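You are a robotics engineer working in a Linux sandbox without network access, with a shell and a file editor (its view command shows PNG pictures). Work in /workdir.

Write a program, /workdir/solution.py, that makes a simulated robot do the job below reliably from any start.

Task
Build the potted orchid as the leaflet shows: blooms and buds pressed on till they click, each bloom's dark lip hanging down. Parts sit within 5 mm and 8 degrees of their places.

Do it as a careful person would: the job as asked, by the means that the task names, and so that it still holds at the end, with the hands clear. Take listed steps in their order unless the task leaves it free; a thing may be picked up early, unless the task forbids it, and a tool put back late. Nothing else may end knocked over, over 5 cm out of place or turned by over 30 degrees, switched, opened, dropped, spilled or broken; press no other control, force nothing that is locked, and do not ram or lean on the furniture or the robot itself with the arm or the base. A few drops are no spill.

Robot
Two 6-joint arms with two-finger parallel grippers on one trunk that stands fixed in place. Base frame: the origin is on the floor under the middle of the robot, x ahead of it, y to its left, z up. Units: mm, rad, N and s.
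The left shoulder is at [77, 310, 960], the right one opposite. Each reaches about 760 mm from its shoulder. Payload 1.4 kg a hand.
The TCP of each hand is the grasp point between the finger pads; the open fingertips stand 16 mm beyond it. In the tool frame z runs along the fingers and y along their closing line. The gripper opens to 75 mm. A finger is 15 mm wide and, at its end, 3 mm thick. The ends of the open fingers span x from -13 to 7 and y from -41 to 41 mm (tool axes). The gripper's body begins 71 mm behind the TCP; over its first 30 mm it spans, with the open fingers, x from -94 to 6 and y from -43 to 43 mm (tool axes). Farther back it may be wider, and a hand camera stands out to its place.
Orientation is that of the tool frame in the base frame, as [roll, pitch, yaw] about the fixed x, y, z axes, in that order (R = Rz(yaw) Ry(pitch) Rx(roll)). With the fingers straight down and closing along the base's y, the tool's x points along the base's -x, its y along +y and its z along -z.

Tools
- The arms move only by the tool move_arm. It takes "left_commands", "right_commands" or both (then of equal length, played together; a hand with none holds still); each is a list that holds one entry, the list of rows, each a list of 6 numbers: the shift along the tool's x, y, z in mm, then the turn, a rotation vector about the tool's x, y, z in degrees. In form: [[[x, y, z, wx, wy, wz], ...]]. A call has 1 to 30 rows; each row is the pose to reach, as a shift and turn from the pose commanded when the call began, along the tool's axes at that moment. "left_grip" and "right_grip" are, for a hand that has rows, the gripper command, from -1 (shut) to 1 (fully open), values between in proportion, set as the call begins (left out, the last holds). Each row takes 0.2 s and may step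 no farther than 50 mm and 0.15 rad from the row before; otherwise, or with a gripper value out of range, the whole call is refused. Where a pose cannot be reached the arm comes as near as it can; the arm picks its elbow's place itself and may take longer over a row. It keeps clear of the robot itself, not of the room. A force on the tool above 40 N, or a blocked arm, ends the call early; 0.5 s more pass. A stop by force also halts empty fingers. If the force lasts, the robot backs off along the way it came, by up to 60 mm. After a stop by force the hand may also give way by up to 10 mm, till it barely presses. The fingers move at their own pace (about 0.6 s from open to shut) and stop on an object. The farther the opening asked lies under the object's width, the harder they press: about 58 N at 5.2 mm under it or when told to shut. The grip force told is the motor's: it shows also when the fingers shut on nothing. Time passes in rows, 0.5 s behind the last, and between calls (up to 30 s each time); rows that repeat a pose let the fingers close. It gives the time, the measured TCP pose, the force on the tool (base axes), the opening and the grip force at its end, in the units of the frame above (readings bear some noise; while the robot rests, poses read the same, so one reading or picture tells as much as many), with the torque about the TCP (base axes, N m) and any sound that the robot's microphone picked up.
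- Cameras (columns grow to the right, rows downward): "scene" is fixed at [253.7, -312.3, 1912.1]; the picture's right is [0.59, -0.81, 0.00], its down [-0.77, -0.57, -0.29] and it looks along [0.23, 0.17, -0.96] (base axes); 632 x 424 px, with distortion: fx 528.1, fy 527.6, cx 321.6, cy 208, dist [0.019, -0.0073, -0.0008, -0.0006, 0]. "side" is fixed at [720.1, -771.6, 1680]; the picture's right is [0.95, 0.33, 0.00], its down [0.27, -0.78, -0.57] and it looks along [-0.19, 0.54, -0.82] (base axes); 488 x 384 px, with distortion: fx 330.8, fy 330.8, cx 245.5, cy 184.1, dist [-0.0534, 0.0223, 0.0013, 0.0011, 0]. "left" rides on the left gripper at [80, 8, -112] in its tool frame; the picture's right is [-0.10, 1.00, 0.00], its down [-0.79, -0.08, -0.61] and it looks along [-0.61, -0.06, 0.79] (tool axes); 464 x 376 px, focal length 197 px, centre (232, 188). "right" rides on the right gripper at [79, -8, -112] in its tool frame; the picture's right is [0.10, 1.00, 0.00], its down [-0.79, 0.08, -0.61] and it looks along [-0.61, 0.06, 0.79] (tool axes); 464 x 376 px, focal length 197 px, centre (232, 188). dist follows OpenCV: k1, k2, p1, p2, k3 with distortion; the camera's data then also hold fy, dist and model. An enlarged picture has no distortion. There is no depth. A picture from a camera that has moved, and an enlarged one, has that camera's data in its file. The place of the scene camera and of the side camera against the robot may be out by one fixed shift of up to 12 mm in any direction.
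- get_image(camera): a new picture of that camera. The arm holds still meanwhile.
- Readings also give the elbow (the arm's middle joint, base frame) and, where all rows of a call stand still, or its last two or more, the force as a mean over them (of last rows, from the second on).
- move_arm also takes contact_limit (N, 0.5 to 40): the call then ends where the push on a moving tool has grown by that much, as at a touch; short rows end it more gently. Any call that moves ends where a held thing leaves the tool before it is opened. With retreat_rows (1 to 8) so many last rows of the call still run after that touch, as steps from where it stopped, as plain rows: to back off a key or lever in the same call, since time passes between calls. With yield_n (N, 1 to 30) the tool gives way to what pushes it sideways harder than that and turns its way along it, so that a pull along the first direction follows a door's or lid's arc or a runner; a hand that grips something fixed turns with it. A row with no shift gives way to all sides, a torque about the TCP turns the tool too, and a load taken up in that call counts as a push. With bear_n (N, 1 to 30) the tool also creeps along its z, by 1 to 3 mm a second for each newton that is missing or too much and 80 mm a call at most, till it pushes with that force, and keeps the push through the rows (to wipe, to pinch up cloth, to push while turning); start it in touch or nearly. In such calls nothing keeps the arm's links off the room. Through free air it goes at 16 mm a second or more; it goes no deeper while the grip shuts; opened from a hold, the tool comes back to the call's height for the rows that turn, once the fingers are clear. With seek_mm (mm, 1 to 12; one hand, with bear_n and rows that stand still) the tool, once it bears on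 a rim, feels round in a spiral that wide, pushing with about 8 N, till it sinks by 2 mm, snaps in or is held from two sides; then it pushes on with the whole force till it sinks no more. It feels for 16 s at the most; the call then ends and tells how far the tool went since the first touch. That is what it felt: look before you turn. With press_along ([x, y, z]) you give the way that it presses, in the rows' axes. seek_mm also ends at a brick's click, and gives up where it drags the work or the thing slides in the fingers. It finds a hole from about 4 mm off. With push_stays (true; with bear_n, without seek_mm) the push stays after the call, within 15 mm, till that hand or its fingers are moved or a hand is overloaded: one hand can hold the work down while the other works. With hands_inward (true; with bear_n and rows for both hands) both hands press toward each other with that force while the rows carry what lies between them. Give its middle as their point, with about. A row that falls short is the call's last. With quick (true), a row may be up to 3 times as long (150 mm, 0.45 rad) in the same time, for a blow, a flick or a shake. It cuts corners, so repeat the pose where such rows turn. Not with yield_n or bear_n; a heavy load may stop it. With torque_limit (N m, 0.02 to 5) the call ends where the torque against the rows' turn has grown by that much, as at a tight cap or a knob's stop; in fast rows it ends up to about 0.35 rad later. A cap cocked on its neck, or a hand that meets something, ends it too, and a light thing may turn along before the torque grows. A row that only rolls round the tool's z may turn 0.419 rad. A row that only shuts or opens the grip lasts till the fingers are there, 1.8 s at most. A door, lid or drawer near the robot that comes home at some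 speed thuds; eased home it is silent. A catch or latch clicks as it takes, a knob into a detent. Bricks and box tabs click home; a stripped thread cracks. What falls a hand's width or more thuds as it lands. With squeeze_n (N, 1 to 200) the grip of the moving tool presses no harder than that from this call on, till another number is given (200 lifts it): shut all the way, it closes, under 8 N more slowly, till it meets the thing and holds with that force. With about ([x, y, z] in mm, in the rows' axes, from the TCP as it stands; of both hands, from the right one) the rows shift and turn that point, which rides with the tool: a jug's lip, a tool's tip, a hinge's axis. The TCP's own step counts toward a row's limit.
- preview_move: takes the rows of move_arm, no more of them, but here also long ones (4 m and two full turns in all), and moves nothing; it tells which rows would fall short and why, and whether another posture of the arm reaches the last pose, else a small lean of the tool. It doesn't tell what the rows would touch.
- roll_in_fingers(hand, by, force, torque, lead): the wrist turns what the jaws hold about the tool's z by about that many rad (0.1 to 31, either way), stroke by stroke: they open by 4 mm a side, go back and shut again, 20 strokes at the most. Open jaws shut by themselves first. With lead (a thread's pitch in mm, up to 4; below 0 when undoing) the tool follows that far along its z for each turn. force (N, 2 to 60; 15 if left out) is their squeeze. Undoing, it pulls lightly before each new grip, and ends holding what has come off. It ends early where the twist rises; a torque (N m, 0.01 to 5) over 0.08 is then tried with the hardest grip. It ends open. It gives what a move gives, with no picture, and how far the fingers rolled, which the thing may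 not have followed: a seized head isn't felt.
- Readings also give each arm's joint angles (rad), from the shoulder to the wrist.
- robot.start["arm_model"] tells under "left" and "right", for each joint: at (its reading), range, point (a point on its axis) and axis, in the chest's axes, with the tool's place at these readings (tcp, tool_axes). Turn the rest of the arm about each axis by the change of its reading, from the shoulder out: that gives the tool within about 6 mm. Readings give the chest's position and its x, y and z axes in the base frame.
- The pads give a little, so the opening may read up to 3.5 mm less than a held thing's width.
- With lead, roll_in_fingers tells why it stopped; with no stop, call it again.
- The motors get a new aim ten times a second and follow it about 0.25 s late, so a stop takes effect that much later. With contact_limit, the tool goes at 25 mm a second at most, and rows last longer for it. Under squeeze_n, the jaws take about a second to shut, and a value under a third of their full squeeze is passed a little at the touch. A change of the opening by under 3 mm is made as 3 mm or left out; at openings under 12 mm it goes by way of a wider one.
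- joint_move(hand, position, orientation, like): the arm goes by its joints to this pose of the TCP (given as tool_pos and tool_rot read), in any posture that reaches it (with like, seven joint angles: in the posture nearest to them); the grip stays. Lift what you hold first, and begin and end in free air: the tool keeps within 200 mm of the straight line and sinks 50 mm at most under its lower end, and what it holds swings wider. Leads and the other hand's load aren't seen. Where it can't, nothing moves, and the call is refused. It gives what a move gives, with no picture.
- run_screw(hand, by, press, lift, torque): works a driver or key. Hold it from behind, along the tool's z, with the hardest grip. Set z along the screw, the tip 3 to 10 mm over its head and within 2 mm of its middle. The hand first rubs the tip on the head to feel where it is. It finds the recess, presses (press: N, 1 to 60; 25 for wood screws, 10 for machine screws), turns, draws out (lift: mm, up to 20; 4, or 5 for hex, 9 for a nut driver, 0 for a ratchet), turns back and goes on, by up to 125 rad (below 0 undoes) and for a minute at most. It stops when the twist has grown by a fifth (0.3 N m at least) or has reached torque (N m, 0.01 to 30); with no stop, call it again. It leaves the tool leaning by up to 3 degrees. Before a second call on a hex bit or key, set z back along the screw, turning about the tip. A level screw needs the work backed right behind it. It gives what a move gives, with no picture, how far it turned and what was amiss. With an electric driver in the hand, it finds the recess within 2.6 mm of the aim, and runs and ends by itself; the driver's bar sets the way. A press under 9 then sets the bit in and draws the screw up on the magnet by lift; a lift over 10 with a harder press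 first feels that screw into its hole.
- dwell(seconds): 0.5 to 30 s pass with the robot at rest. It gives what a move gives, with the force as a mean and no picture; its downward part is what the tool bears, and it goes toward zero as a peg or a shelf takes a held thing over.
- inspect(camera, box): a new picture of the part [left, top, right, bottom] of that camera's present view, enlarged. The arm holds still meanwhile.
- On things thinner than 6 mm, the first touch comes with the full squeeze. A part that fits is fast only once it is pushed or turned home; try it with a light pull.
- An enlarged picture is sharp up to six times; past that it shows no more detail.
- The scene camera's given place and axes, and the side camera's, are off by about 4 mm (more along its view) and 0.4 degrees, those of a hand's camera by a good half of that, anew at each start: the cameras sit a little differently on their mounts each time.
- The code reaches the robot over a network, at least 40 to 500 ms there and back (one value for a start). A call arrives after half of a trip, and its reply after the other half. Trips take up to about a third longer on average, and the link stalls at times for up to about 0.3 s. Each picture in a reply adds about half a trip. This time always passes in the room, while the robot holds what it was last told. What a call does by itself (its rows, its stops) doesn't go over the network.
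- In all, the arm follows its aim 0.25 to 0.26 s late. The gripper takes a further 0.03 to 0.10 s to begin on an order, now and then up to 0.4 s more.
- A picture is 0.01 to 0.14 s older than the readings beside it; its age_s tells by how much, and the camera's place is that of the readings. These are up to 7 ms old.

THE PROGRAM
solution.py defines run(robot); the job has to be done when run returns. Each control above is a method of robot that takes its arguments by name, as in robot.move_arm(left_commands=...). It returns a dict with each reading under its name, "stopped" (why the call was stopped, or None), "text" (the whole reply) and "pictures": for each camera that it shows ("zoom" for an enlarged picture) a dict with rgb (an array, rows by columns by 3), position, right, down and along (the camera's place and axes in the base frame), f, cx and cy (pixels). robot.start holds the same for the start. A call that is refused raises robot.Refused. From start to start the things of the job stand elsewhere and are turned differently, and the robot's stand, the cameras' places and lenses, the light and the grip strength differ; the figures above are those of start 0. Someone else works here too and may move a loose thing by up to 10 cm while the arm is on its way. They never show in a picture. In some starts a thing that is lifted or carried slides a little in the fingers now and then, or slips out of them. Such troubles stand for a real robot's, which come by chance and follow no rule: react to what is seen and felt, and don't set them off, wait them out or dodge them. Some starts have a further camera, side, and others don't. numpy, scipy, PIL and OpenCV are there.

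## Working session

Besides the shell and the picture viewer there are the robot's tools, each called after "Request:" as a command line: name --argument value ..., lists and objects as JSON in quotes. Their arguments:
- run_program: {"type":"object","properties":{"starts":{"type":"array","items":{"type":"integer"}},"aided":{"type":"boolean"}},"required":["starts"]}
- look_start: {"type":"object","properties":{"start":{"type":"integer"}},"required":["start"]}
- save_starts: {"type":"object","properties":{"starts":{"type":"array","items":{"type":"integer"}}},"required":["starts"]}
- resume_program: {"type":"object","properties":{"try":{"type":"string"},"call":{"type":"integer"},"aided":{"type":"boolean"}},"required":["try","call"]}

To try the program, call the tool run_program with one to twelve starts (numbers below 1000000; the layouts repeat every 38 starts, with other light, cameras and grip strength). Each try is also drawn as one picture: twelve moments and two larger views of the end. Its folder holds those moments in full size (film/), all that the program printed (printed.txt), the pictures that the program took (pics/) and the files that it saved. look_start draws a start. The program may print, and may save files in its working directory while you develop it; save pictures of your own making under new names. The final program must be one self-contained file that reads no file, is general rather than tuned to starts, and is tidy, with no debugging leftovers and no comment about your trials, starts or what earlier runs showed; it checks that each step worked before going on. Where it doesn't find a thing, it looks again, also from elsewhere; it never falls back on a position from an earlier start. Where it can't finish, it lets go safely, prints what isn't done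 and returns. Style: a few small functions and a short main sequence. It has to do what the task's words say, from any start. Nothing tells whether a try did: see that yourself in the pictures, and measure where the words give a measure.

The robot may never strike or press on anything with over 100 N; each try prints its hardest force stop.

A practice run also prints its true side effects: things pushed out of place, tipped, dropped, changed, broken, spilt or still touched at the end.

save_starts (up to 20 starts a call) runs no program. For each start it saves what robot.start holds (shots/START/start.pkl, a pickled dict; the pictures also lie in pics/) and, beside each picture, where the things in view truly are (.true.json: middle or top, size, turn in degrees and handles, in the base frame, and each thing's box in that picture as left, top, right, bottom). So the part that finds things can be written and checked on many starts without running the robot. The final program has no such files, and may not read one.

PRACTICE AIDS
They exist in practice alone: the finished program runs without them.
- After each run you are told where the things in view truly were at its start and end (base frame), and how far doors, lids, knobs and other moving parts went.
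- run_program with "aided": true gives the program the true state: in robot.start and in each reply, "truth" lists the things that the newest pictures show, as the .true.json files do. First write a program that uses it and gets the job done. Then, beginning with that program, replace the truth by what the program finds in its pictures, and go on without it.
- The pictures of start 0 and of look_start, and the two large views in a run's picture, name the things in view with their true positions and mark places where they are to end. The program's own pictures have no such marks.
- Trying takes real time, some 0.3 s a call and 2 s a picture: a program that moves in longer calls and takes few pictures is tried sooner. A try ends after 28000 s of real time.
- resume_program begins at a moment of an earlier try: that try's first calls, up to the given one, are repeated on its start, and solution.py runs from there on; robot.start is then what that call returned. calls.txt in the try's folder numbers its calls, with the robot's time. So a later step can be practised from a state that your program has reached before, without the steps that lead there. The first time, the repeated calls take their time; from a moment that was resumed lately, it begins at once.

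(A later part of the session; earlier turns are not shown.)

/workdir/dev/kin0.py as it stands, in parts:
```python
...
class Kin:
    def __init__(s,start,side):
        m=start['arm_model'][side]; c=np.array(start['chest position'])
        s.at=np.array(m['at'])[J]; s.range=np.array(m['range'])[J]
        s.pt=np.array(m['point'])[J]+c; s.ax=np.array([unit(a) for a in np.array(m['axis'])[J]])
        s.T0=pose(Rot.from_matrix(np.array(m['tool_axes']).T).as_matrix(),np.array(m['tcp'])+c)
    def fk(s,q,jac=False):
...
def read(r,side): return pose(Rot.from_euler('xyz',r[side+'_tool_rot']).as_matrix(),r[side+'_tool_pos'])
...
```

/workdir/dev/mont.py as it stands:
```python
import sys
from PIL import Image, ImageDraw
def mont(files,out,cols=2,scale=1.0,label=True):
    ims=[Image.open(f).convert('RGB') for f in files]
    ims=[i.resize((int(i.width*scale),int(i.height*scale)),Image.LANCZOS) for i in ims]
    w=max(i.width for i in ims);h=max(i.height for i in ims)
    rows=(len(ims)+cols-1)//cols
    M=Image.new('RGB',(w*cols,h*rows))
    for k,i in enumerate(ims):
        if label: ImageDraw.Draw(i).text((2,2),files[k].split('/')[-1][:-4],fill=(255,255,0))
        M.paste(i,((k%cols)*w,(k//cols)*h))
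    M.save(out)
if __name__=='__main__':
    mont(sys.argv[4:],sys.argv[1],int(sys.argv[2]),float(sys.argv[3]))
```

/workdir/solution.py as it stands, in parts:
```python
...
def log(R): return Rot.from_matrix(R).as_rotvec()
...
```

View /workdir/pics/a.png

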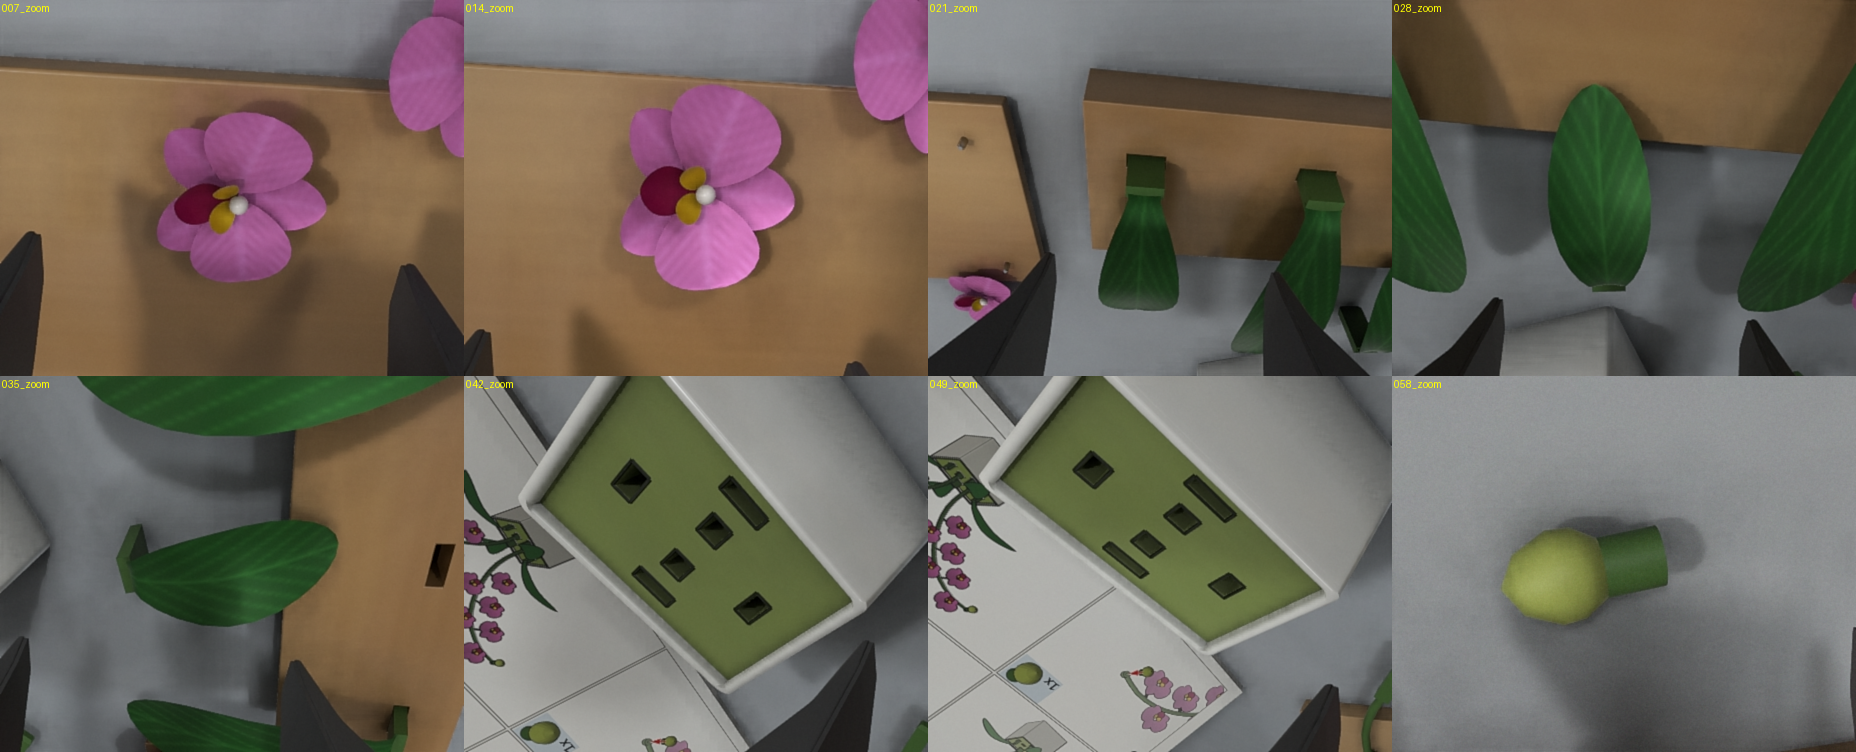

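View /workdir/pics/b.png

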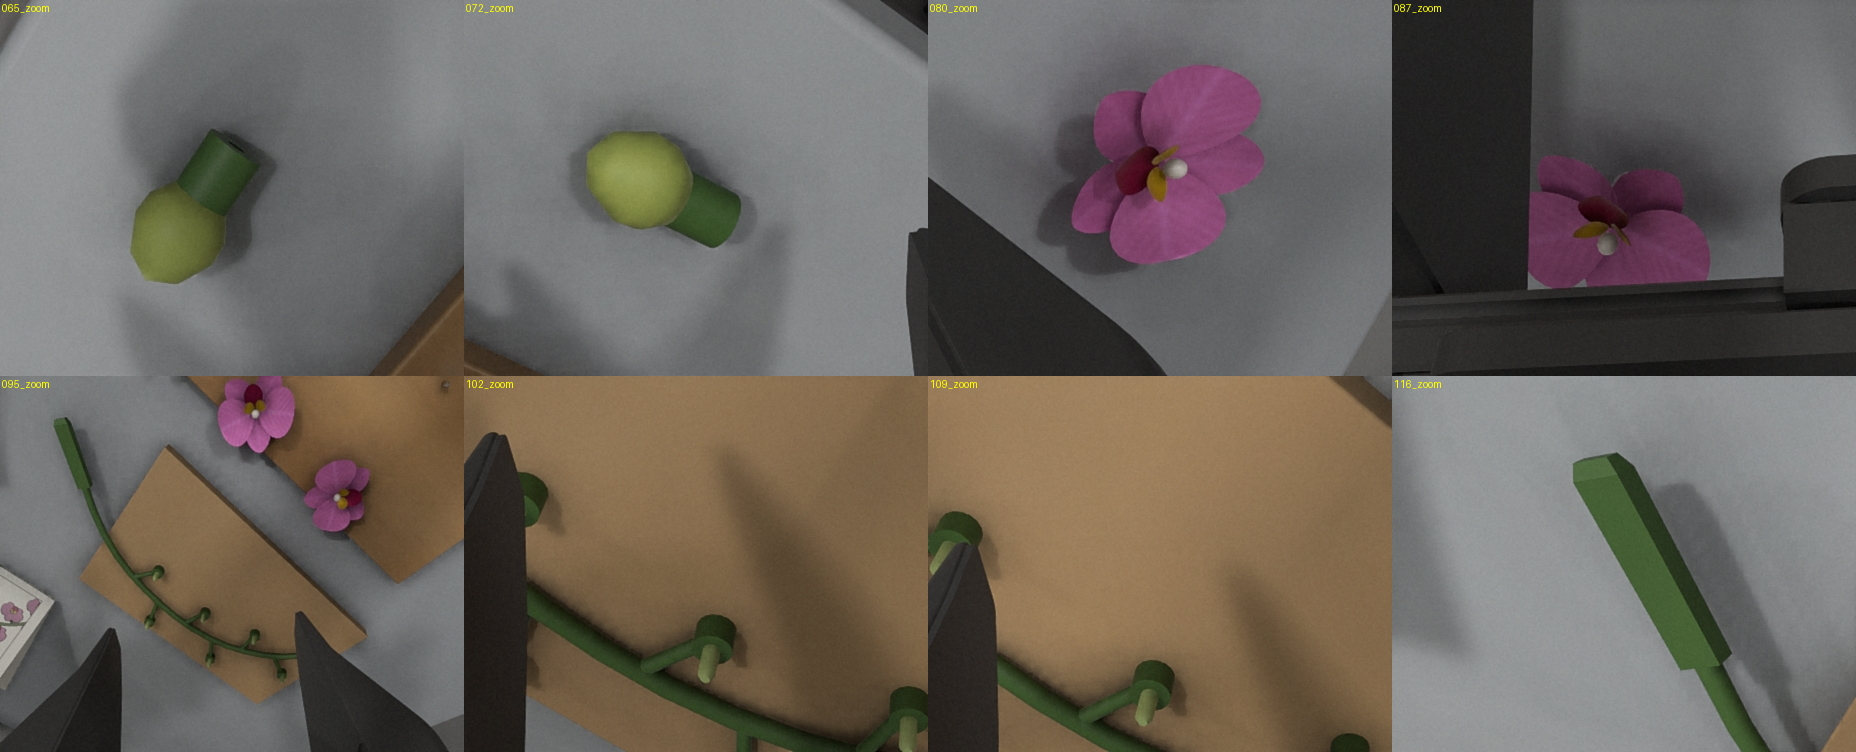

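```bash
cd /workdir; mkdir -p dev/src; cat > dev/src/a_geom.py <<'EOF'
import cv2
import numpy as np
from scipy.spatial import cKDTree
from scipy.spatial.transform import Rotation

X, Y, Z = np.eye(3)
SIDES = ("left", "right")


# ---------------------------------------------------------------- geometry

def unit(v):
    v = np.asarray(v, float)
    return v / (np.linalg.norm(v, axis=-1, keepdims=True) + 1e-12)


def pose(R=None, p=(0, 0, 0)):
    T = np.eye(4)
    T[:3, 3] = p
    if R is not None:
        T[:3, :3] = R
    return T


def shift(x=0.0, y=0.0, z=0.0):
    return pose(p=(x, y, z))


def turn(axis, degrees):
    return pose(Rotation.from_rotvec(unit(axis) * np.radians(degrees)).as_matrix())


def frame(z, x, p=(0, 0, 0)):
    """The pose at p whose z axis is z and whose x axis is nearest to x."""
    z = unit(z)
    x = unit(np.asarray(x, float) - z * (z @ x))
    return pose(np.c_[x, np.cross(z, x), z], p)


def inv(T):
    return np.linalg.inv(T)


def apply(T, points):
    return np.asarray(points, float) @ np.swapaxes(T[..., :3, :3], -1, -2) + (T[:3, 3] if T.ndim == 2 else T[:, None, :3, 3])


def twist(T):
    """Shift (mm) and rotation vector (rad) of a pose."""
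    return np.r_[T[:3, 3], Rotation.from_matrix(T[:3, :3]).as_rotvec()]


def untwist(v):
    return pose(Rotation.from_rotvec(v[3:]).as_matrix(), v[:3])


def gap(A, B):
    """Distance (mm) and angle (degrees) between two poses."""
    d = twist(inv(A) @ B)
    return np.linalg.norm(d[:3]), np.degrees(np.linalg.norm(d[3:]))


def angle(a, b):
    return np.degrees(np.arccos(np.clip(unit(a) @ unit(b), -1, 1)))


def wrap(a):
    return (a + np.pi) % (2 * np.pi) - np.pi


class Kinematics:
    """One arm: a turntable, three parallel joints and a wrist whose last two axes meet."""

    JOINTS = [0, 1, 3, 4, 5, 6]

    def __init__(self, start, side):
        model, chest = start["arm_model"][side], np.array(start["chest position"])
        self.at = np.array(model["at"])[self.JOINTS]
        self.range = np.array(model["range"])[self.JOINTS]
        self.points = np.array(model["point"])[self.JOINTS] + chest
        self.axes = unit(np.array(model["axis"])[self.JOINTS])
        tool_axes = Rotation.from_matrix(np.array(model["tool_axes"]).T).as_matrix()
        self.tool = pose(tool_axes, np.array(model["tcp"]) + chest)
        p, a = self.points, self.axes
        wrist = p[4] + a[4] * ((p[5] - p[4]) @ a[4])
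        self.wrist_in_tool = apply(inv(self.tool), wrist)
        ahead = np.cross(a[1], Z)
        plane = [complex((v - p[0]) @ ahead, v[2]) for v in (p[1], p[2], p[3], wrist)]
        self.shoulder, self.links = plane[0], np.diff(plane)
        self.offset = np.zeros(6)
        self.offset = self.at - self._angles(self.tool[None])[0][0]

    def chain(self, q):
        """For joint angles (n, 6): the tool poses, and each joint's point and axis."""
        q = np.atleast_2d(q)
        T = np.tile(np.eye(4), (len(q), 1, 1))
        points, axes = [], []
        for i in range(6):
            points.append(T[:, :3, :3] @ self.points[i] + T[:, :3, 3])
            axes.append(T[:, :3, :3] @ self.axes[i])
            step = np.tile(np.eye(4), (len(q), 1, 1))
            step[:, :3, :3] = Rotation.from_rotvec(np.outer(q[:, i] - self.at[i], self.axes[i])).as_matrix()
            step[:, :3, 3] = self.points[i] - step[:, :3, :3] @ self.points[i]
            T = T @ step
        return T @ self.tool, np.stack(points, 1), np.stack(axes, 1)

    def forward(self, q):
        return self.chain(q)[0][0]

    def jacobian(self, q):
        T, points, axes = (v[0] for v in self.chain(q))
        return np.r_[np.cross(axes, T[:3, 3] - points).T, axes.T]

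    def _angles(self, T):
        w = T[:, :3, :3] @ self.wrist_in_tool + T[:, :3, 3]
        flat = (w[:, 0] - self.points[0, 0]) + 1j * (w[:, 1] - self.points[0, 1])
        heading = np.angle(flat)
        ahead = np.c_[np.cos(heading), np.sin(heading), 0 * heading]
        left = np.cross(Z, ahead)
        z = T[:, :3, 2]
        pitch = np.arctan2(z[:, 2], np.sum(z * ahead, 1))
        lean = np.arcsin(np.clip(np.sum(z * left, 1), -1, 1))
        up = Z * np.cos(pitch)[:, None] - ahead * np.sin(pitch)[:, None]
        roll = np.arctan2(np.sum(T[:, :3, 1] * up, 1), -np.sum(T[:, :3, 0] * up, 1))
        l1, l2, l3 = np.abs(self.links)
        d = np.abs(flat) + 1j * w[:, 2] - l3 * np.exp(1j * pitch) - self.shoulder
        cosine = (np.abs(d) ** 2 - l1 ** 2 - l2 ** 2) / (2 * l1 * l2)
        bend = np.arccos(np.clip(cosine, -1, 1))
        upper = np.angle(d) + np.arctan2(l2 * np.sin(bend), l1 + l2 * np.cos(bend))
        a, hand = self.axes, self.tool[:3, 2]
        q = np.c_[heading * np.sign(a[0, 2]), -upper, bend, wrap(upper - bend - pitch),
                  lean * np.sign(np.cross(a[4], hand) @ a[3]), roll * np.sign(a[5] @ hand)]
        return q + self.offset, np.where(np.abs(cosine) < 1, bend - 0.15, -0.15 - (np.abs(cosine) - 1))

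    def inverse(self, T):
        """For tool poses (n, 4, 4): joint angles, and the margin (rad) to the nearest joint stop or to full stretch."""
        q, stretch = self._angles(np.asarray(T).reshape(-1, 4, 4))
        return q, np.minimum(np.minimum(q - self.range[:, 0], self.range[:, 1] - q).min(1), stretch / 3)
EOF
cat > dev/t1.py <<'EOF'
import pickle
exec(open('/workdir/dev/src/a_geom.py').read())
np.set_printoptions(precision=4,suppress=True,linewidth=200)
for s in (0,3,7):
  st=pickle.load(open(f'/workdir/shots/{s}/start.pkl','rb'))
  if 'arm_model' not in st: print('no model'); break
  for side in SIDES:
    K=Kinematics(st,side)
    print(np.abs(K.links),K.shoulder,K.wrist_in_tool,K.offset,K.points[0])
    rng=np.random.default_rng(0)
    q=K.at+rng.uniform(-1,1,(2000,6))*[1,.5,.6,.2,1.2,1.4]
    T=K.chain(q)[0]; q2,m=K.inverse(T)
    print(np.percentile(np.abs(q2-q),95,axis=0))
EOF
python3 dev/t1.py
```

```text
[263.9644 252.2058  73.9524] (20.04818792843739+960.1j) [ -43.9557    0.0421 -166.306 ] [ 0.      1.5709  0.2401 -0.2403  1.5709  0.0001] [ 59.9 299.9 919.2]
[0.     0.     0.0001 0.0001 0.     0.0001]
[264.0228 252.255   74.023 ] (19.991242252718706+960.1j) [ -43.9835    0.0054 -166.3194] [-0.      1.571   0.2398 -0.24    1.5707  0.0001] [  59.9 -300.1  919.2]
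[0.     0.0001 0.0002 0.0002 0.0001 0.0002]
[263.9569 252.2718  74.0423] (19.97245478710445+959.9j) [ -43.94     -0.0746 -166.2093] [-0.0002  1.5709  0.2404 -0.2403  1.5707 -0.0001] [ 59.9 300.3 919. ]
[0.0001 0.0001 0.0003 0.0004 0.0002 0.0002]
[264.029  252.2982  74.0541] (20.05712930387146+959.9j) [ -43.9859   -0.0206 -166.2565] [ 0.0001  1.5714  0.2395 -0.24    1.5708  0.    ] [  59.9 -299.7  919. ]
[0.0001 0.0002 0.0004 0.0002 0.     0.0001]
[263.9971 252.2191  74.003 ] (19.962454395475305+960j) [ -43.9765   -0.0196 -166.3177] [-0.      1.5705  0.2405 -0.24    1.5708 -0.    ] [ 59.9 299.9 919.1]
[0.0001 0.0002 0.0003 0.0002 0.     0.0001]
[263.9521 252.2287  73.9877] (20.000238399340606+960j) [ -44.0494    0.0092 -166.3417] [ 0.      1.5706  0.2405 -0.2403  1.5708 -0.0001] [  59.9 -300.1  919.1]
[0.0001 0.0002 0.0003 0.0002 0.0001 0.0002]
```

```bash
cd /workdir; cat > dev/devarm.py <<'EOF'
import pickle,time
np.set_printoptions(precision=3,suppress=True,linewidth=200)
def read(r,side): return pose(Rotation.from_euler('xyz',r[side+'_tool_rot']).as_matrix(),r[side+'_tool_pos'])
def cam_of(p): return pose(np.c_[p['right'],p['down'],p['along']],p['position'])
def toolpose(P,az,el,d=0,roll=0):
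    az=np.radians(az); el=np.radians(el)
    z=np.array([np.cos(az)*np.cos(el),np.sin(az)*np.cos(el),-np.sin(el)])
    x=np.array([-np.cos(az)*np.sin(el),-np.sin(az)*np.sin(el),-np.cos(el)])
    return frame(z,x,np.array(P)-z*d)@turn(Z,roll)
class DArm:
    def __init__(s,robot,side,start=None):
        s.robot=robot;s.side=side;s.r=robot.start;s.cmd=read(s.r,side); s.K=Kinematics(start or robot.start,side)
    def ok(s,T): return s.K.inverse(T)[1][0]>0.03
    def rows(s,Ts,grip=None,**k):
        for i in range(0,len(Ts),30):
            rows=[twist(inv(s.cmd)@T)*[1,1,1,*[180/np.pi]*3] for T in Ts[i:i+30]]
            k[s.side+'_commands']=[np.array(rows).tolist()]
            if grip is not None: k[s.side+'_grip']=grip
            s.r=s.robot.move_arm(**k); s.cmd=Ts[i:i+30][-1].copy()
            if s.r['stopped']: print('STOP',s.r['stopped'])
            last=s.r['text'].split('\n')[-1]
            if not last.startswith('chest'): print('TXT',last)
        return s.r
    def go(s,T,grip=None,hold=2,line=False,step=40,**k):
        d,a=gap(s.cmd,T)
        if line:
            n=int(max(1,np.ceil(d/step),np.ceil(a/7))); v=twist(inv(s.cmd)@T)
            Ts=[s.cmd@untwist(v*i/n) for i in range(1,n+1)]
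        else:
            q0=s.K.inverse(s.cmd)[0][0]; q1=s.K.inverse(T)[0][0]
            n=1
            while True:
                Ts=s.K.chain(np.linspace(q0,q1,n+1))[0]
                g=np.array([gap(Ts[i],Ts[i+1]) for i in range(n)]).max(0)
                if g[0]<step and g[1]<7.5: break
                n+=1
            Ts=list(Ts[1:-1])+[T]
        return s.rows(Ts+[T]*hold,grip,**k)
    def over(s,T,z=930,**k):
        for U in (s.cmd.copy(),T.copy()):
            while U[2,3]<z:
                V=shift(z=10)@U
                if not s.ok(V): break
                U=V
            s.go(U,hold=0)
        return s.go(T,**k)
    @property
    def T(s): return read(s.r,s.side)
    def shoot(s,P,half,log=None,tag=None):
        T=s.T; p=s.robot.start['pictures'].get(s.side)
        C=T@s.mount
        c=apply(inv(C),P); u=232+197.2*c[0]/c[2]; v=188+197.2*c[1]/c[2]; h=min(187,max(31,half*197.2/c[2]))
        u=np.clip(u,h*1.23,464-h*1.23); v=np.clip(v,h,376-h)
        p=s.robot.inspect(camera=s.side,box=[int(u-h*1.23),int(v-h),int(u+h*1.23),int(v+h)])['pictures']['zoom']
        if log is not None: log.append(dict(tag=tag,side=s.side,pic=p,T=T,cmd=s.cmd.copy(),q=s.r[s.side+'_joint angles'],width=s.r[s.side+'_width']))
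        return p
def arms(robot):
    A={s:DArm(robot,s) for s in SIDES}
    for s,a in A.items(): a.mount=inv(a.T)@cam_of(robot.start['pictures'][s])
    return A
EOF
cat > dev/e3.py <<'EOF'
def run(robot):
    A=arms(robot); L,R=A['left'],A['right']; log=[]
    print(L.mount,R.mount)
    # gripper seen by the other hand
    R.go(toolpose([330,-130,960],70,0,0,90))
    for az,el,roll,g in ((0,90,0,1),(0,90,0,-1),(0,90,90,1),(0,90,-90,-1),(-60,0,0,1)):
        T=toolpose([380,60,900 if el else 990],az,el,0,roll)
        print(L.ok(T)); L.go(T,grip=g,hold=5)
        R.shoot(apply(L.T,[-20,0,-70]),130,log,('grip',L.T,L.r['left_width']))
    L.go(toolpose([300,300,980],0,90),grip=1)
    # leaflet
    for y,z in ((100,900),(-20,900),(-100,800),(20,800)):
        P=[600+(z-740)*0.55,y,z]
        T=toolpose(P,10,50,150); print(R.ok(T)); R.go(T); R.shoot(P,80,log,'leaflet')
    R.go(toolpose([300,-300,980],0,90))
    rng=np.random.default_rng(1); P=np.array([470,34,815])
    for a in (L,R):
        n=0
        while n<24:
            T=toolpose(P+rng.uniform(-15,15,3),rng.uniform(-70,70),rng.uniform(35,115),rng.uniform(50,130),rng.uniform(-110,110))
            if not a.ok(T) or apply(T,[80,0,-112])[2]<880 or T[2,3]<865: continue
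            a.over(T,z=900); a.shoot(P,75,log,'pot'); n+=1
        a.over(toolpose([300,300 if a is L else -300,980],0,90))
    pickle.dump(log,open('log.pkl','wb'))
EOF
cat dev/src/a_geom.py dev/devarm.py dev/e3.py > solution.py
```

```text
(no output)
```

Request:
run_program --starts '[5]'

```text
start 5: the program crashed; ended at 31 s after 14 calls; force stops 0; side effects: none; picture: runs/006_start5/film.png
truly, at the start (base frame, mm): orchid pot middle [470.0, 34.0, 779.0], turned -69.0 degrees; long orchid leaf middle [325.0, -34.0, 770.0], turned 0.0 degrees; long orchid leaf middle [325.0, 102.0, 770.0], turned 0.0 degrees; short orchid leaf middle [305.0, 34.0, 770.0], turned 0.0 degrees; short orchid leaf middle [305.0, -102.0, 770.0], turned 0.0 degrees; tall flower spike middle [470.0, 299.0, 759.0], turned -25.0 degrees; short flower spike middle [516.0, -326.0, 759.0], turned -153.0 degrees; orchid bloom middle [280.0, 205.0, 757.0], turned -88.0 degrees; orchid bloom middle [354.0, 207.0, 757.0], turned -53.0 degrees; orchid bloom middle [278.0, 279.0, 757.0], turned -108.0 degrees; orchid bloom middle [352.0, 281.0, 757.0], turned -38.0 degrees; orchid bloom middle [227.0, 356.0, 749.0], turned -29.0 degrees; orchid bloom middle [350.0, 355.0, 757.0], turned -133.0 degrees; orchid bud middle [317.0, 525.0, 747.0], turned 53.0 degrees; orchid bloom middle [215.0, -231.0, 749.0], turned -155.0 degrees; orchid bloom middle [367.0, -171.0, 757.0], turned -57.0 degrees
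truly, at the end (base frame, mm): orchid pot middle [470.0, 34.0, 779.0], turned -69.0 degrees; long orchid leaf middle [325.0, -34.0, 770.0], turned 0.0 degrees; long orchid leaf middle [325.0, 102.0, 770.0], turned 0.0 degrees; short orchid leaf middle [305.0, 34.0, 770.0], turned 0.0 degrees; short orchid leaf middle [305.0, -102.0, 770.0], turned 0.0 degrees; tall flower spike middle [470.0, 299.0, 759.0], turned -25.0 degrees; short flower spike middle [516.0, -326.0, 759.0], turned -153.0 degrees; orchid bloom middle [280.0, 205.0, 757.0], turned -88.0 degrees; orchid bloom middle [354.0, 207.0, 757.0], turned -53.0 degrees; orchid bloom middle [278.0, 279.0, 757.0], turned -108.0 degrees; orchid bloom middle [352.0, 281.0, 757.0], turned -38.0 degrees; orchid bloom middle [227.0, 356.0, 749.0], turned -29.0 degrees; orchid bloom middle [350.0, 355.0, 757.0], turned -133.0 degrees; orchid bud middle [317.0, 525.0, 747.0], turned 53.0 degrees; orchid bloom middle [215.0, -231.0, 749.0], turned -155.0 degrees; orchid bloom middle [367.0, -171.0, 757.0], turned -57.0 degrees
[[  -0.095   -0.787   -0.61    81.071]
 [   0.995   -0.075   -0.059    7.058]
 [   0.001   -0.613    0.79  -111.327]
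 [   0.       0.       0.       1.   ]] [[   0.099   -0.787   -0.609   80.009]
 [   0.995    0.079    0.06    -7.742]
 [   0.001   -0.612    0.791 -111.991]
 [   0.       0.       0.       1.   ]]
True
True
True
False
True
False
Traceback (most recent call last):
  File "solution.py", line 212, in run
    T=toolpose(P,10,50,150); print(R.ok(T)); R.go(T); R.shoot(P,80,log,'leaflet')
                                             ~~~~^^^
  File "solution.py", line 176, in go
    return s.rows(Ts+[T]*hold,grip,**k)
           ~~~~~~^^^^^^^^^^^^^^^^^^^^^^
  File "solution.py", line 157, in rows
    s.r=s.robot.move_arm(**k); s.cmd=Ts[i:i+30][-1].copy()
        ~~~~~~~~~~~~~~~~^^^^^
Refused: row 20 steps farther than a row can; nothing moved
```

```bash
cd /workdir; d=$(ls -d runs/* | tail -1); cat $d/printed.txt | cut -c1-200; python3 dev/mont.py pics/a.png 3 1.3 $(ls $d/pics/*zoom.png | head -9);  python3 dev/mont.py pics/b.png 6 0.6 $(ls $d/pics/*zoom.png | tail -n +10 | head -24)
```

```text
[[  -0.095   -0.787   -0.61    81.071]
 [   0.995   -0.075   -0.059    7.058]
 [   0.001   -0.613    0.79  -111.327]
 [   0.       0.       0.       1.   ]] [[   0.099   -0.787   -0.609   80.009]
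 [   0.995    0.079    0.06    -7.742]
 [   0.001   -0.612    0.791 -111.991]
 [   0.       0.       0.       1.   ]]
True
True
True
False
True
False
Traceback (most recent call last):
  File "solution.py", line 212, in run
    T=toolpose(P,10,50,150); print(R.ok(T)); R.go(T); R.shoot(P,80,log,'leaflet')
                                             ~~~~^^^
  File "solution.py", line 176, in go
    return s.rows(Ts+[T]*hold,grip,**k)
           ~~~~~~^^^^^^^^^^^^^^^^^^^^^^
  File "solution.py", line 157, in rows
    s.r=s.robot.move_arm(**k); s.cmd=Ts[i:i+30][-1].copy()
        ~~~~~~~~~~~~~~~~^^^^^
Refused: row 20 steps farther than a row can; nothing movedTraceback (most recent call last):
  File "/workdir/dev/mont.py", line 14, in <module>
    mont(sys.argv[4:],sys.argv[1],int(sys.argv[2]),float(sys.argv[3]))
    ~~~~^^^^^^^^^^^^^^^^^^^^^^^^^^^^^^^^^^^^^^^^^^^^^^^^^^^^^^^^^^^^^^
  File "/workdir/dev/mont.py", line 6, in mont
    w=max(i.width for i in ims);h=max(i.height for i in ims)
ValueError: max() iterable argument is empty
```

View /workdir/pics/a.png

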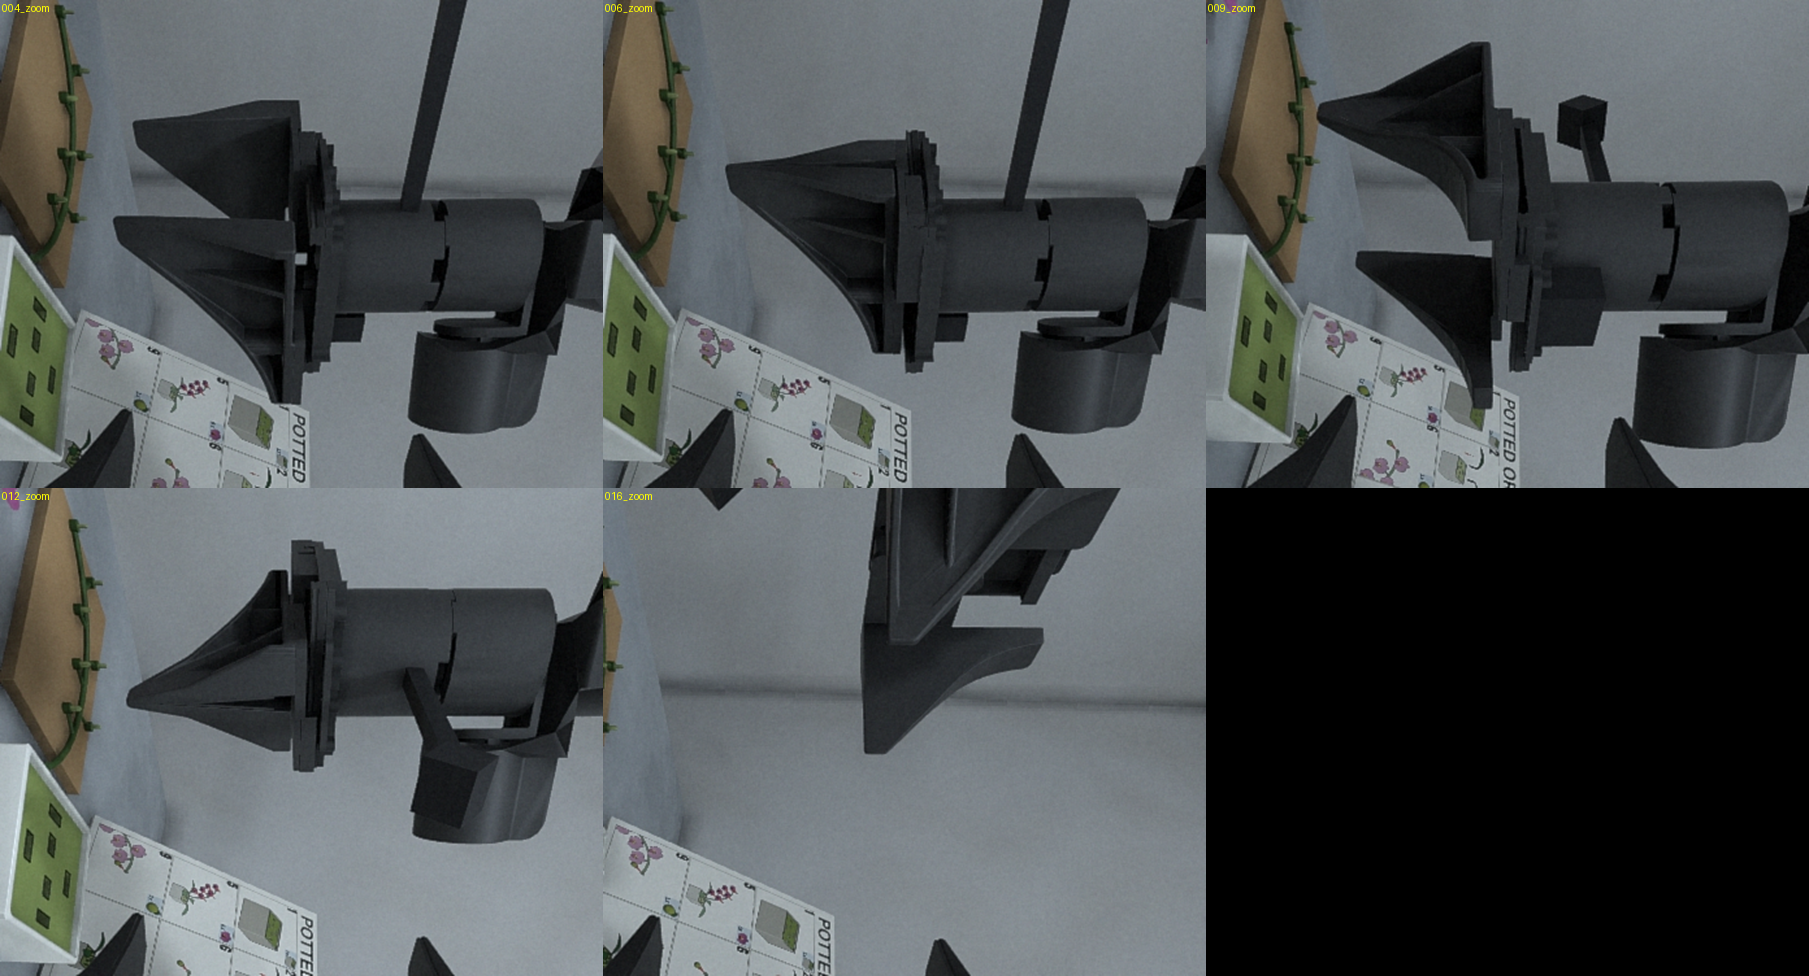

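```bash
cd /workdir; cp runs/006_start5/pics/00[469]_zoom.* runs/006_start5/pics/01[26]_zoom.* dev/ ; cat > dev/e3.py <<'EOF'
def run(robot):
    A=arms(robot); L,R=A['left'],A['right']; log=[]
    L.go(toolpose([300,300,980],0,90),grip=1)
    # leaflet
    for y,z in ((120,950),(0,950),(-100,950),(-100,800),(20,800)):
        P=[620+(z-740)*0.55,y,z]
        T=toolpose([500,y-30,z+110],15,50)
        if R.ok(T): R.go(T); R.shoot(P,90,log,'leaflet')
    R.go(toolpose([300,-300,980],0,90))
    rng=np.random.default_rng(1); P=np.array([470,34,815])
    for a in (L,R):
        n=0
        while n<24:
            T=toolpose(P+rng.uniform(-15,15,3),rng.uniform(-70,70),rng.uniform(35,115),rng.uniform(50,130),rng.uniform(-110,110))
            if not a.ok(T) or apply(T,[80,0,-112])[2]<880 or T[2,3]<865: continue
            a.over(T,z=900); a.shoot(P,75,log,'pot'); n+=1
        a.over(toolpose([300,300 if a is L else -300,980],0,90))
    pickle.dump(log,open('log.pkl','wb'))
EOF
cat dev/src/a_geom.py dev/devarm.py dev/e3.py > solution.py
```

```text
(no output)
```

Request:
run_program --starts '[5]'

```text
start 5: the program ran to its end; ended at 269 s after 208 calls; force stops 0; side effects: none; picture: runs/007_start5/film.png
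truly, at the start (base frame, mm): orchid pot middle [470.0, 34.0, 779.0], turned -69.0 degrees; long orchid leaf middle [325.0, -34.0, 770.0], turned 0.0 degrees; long orchid leaf middle [325.0, 102.0, 770.0], turned 0.0 degrees; short orchid leaf middle [305.0, 34.0, 770.0], turned 0.0 degrees; short orchid leaf middle [305.0, -102.0, 770.0], turned 0.0 degrees; tall flower spike middle [470.0, 299.0, 759.0], turned -25.0 degrees; short flower spike middle [516.0, -326.0, 759.0], turned -153.0 degrees; orchid bloom middle [280.0, 205.0, 757.0], turned -88.0 degrees; orchid bloom middle [354.0, 207.0, 757.0], turned -53.0 degrees; orchid bloom middle [278.0, 279.0, 757.0], turned -108.0 degrees; orchid bloom middle [352.0, 281.0, 757.0], turned -38.0 degrees; orchid bloom middle [227.0, 356.0, 749.0], turned -29.0 degrees; orchid bloom middle [350.0, 355.0, 757.0], turned -133.0 degrees; orchid bud middle [317.0, 525.0, 747.0], turned 53.0 degrees; orchid bloom middle [215.0, -231.0, 749.0], turned -155.0 degrees; orchid bloom middle [367.0, -171.0, 757.0], turned -57.0 degrees
truly, at the end (base frame, mm): orchid pot middle [470.0, 34.0, 779.0], turned -69.0 degrees; long orchid leaf middle [325.0, -34.0, 770.0], turned 0.0 degrees; long orchid leaf middle [325.0, 102.0, 770.0], turned 0.0 degrees; short orchid leaf middle [305.0, 34.0, 770.0], turned 0.0 degrees; short orchid leaf middle [305.0, -102.0, 770.0], turned 0.0 degrees; tall flower spike middle [470.0, 299.0, 759.0], turned -25.0 degrees; short flower spike middle [516.0, -326.0, 759.0], turned -153.0 degrees; orchid bloom middle [280.0, 205.0, 757.0], turned -88.0 degrees; orchid bloom middle [354.0, 207.0, 757.0], turned -53.0 degrees; orchid bloom middle [278.0, 279.0, 757.0], turned -108.0 degrees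; orchid bloom middle [352.0, 281.0, 757.0], turned -38.0 degrees; orchid bloom middle [227.0, 356.0, 749.0], turned -29.0 degrees; orchid bloom middle [350.0, 355.0, 757.0], turned -133.0 degrees; orchid bud middle [317.0, 525.0, 747.0], turned 53.0 degrees; orchid bloom middle [215.0, -231.0, 749.0], turned -155.0 degrees; orchid bloom middle [367.0, -171.0, 757.0], turned -57.0 degrees
```

```bash
cd /workdir; d=$(ls -d runs/* | tail -1); python3 dev/mont.py pics/a.png 3 1.3 $(ls $d/pics/*zoom.png | head -6);  python3 dev/mont.py pics/b.png 6 0.6 $(ls $d/pics/*zoom.png | tail -n +10 | head -18)
```

```text
(no output)
```

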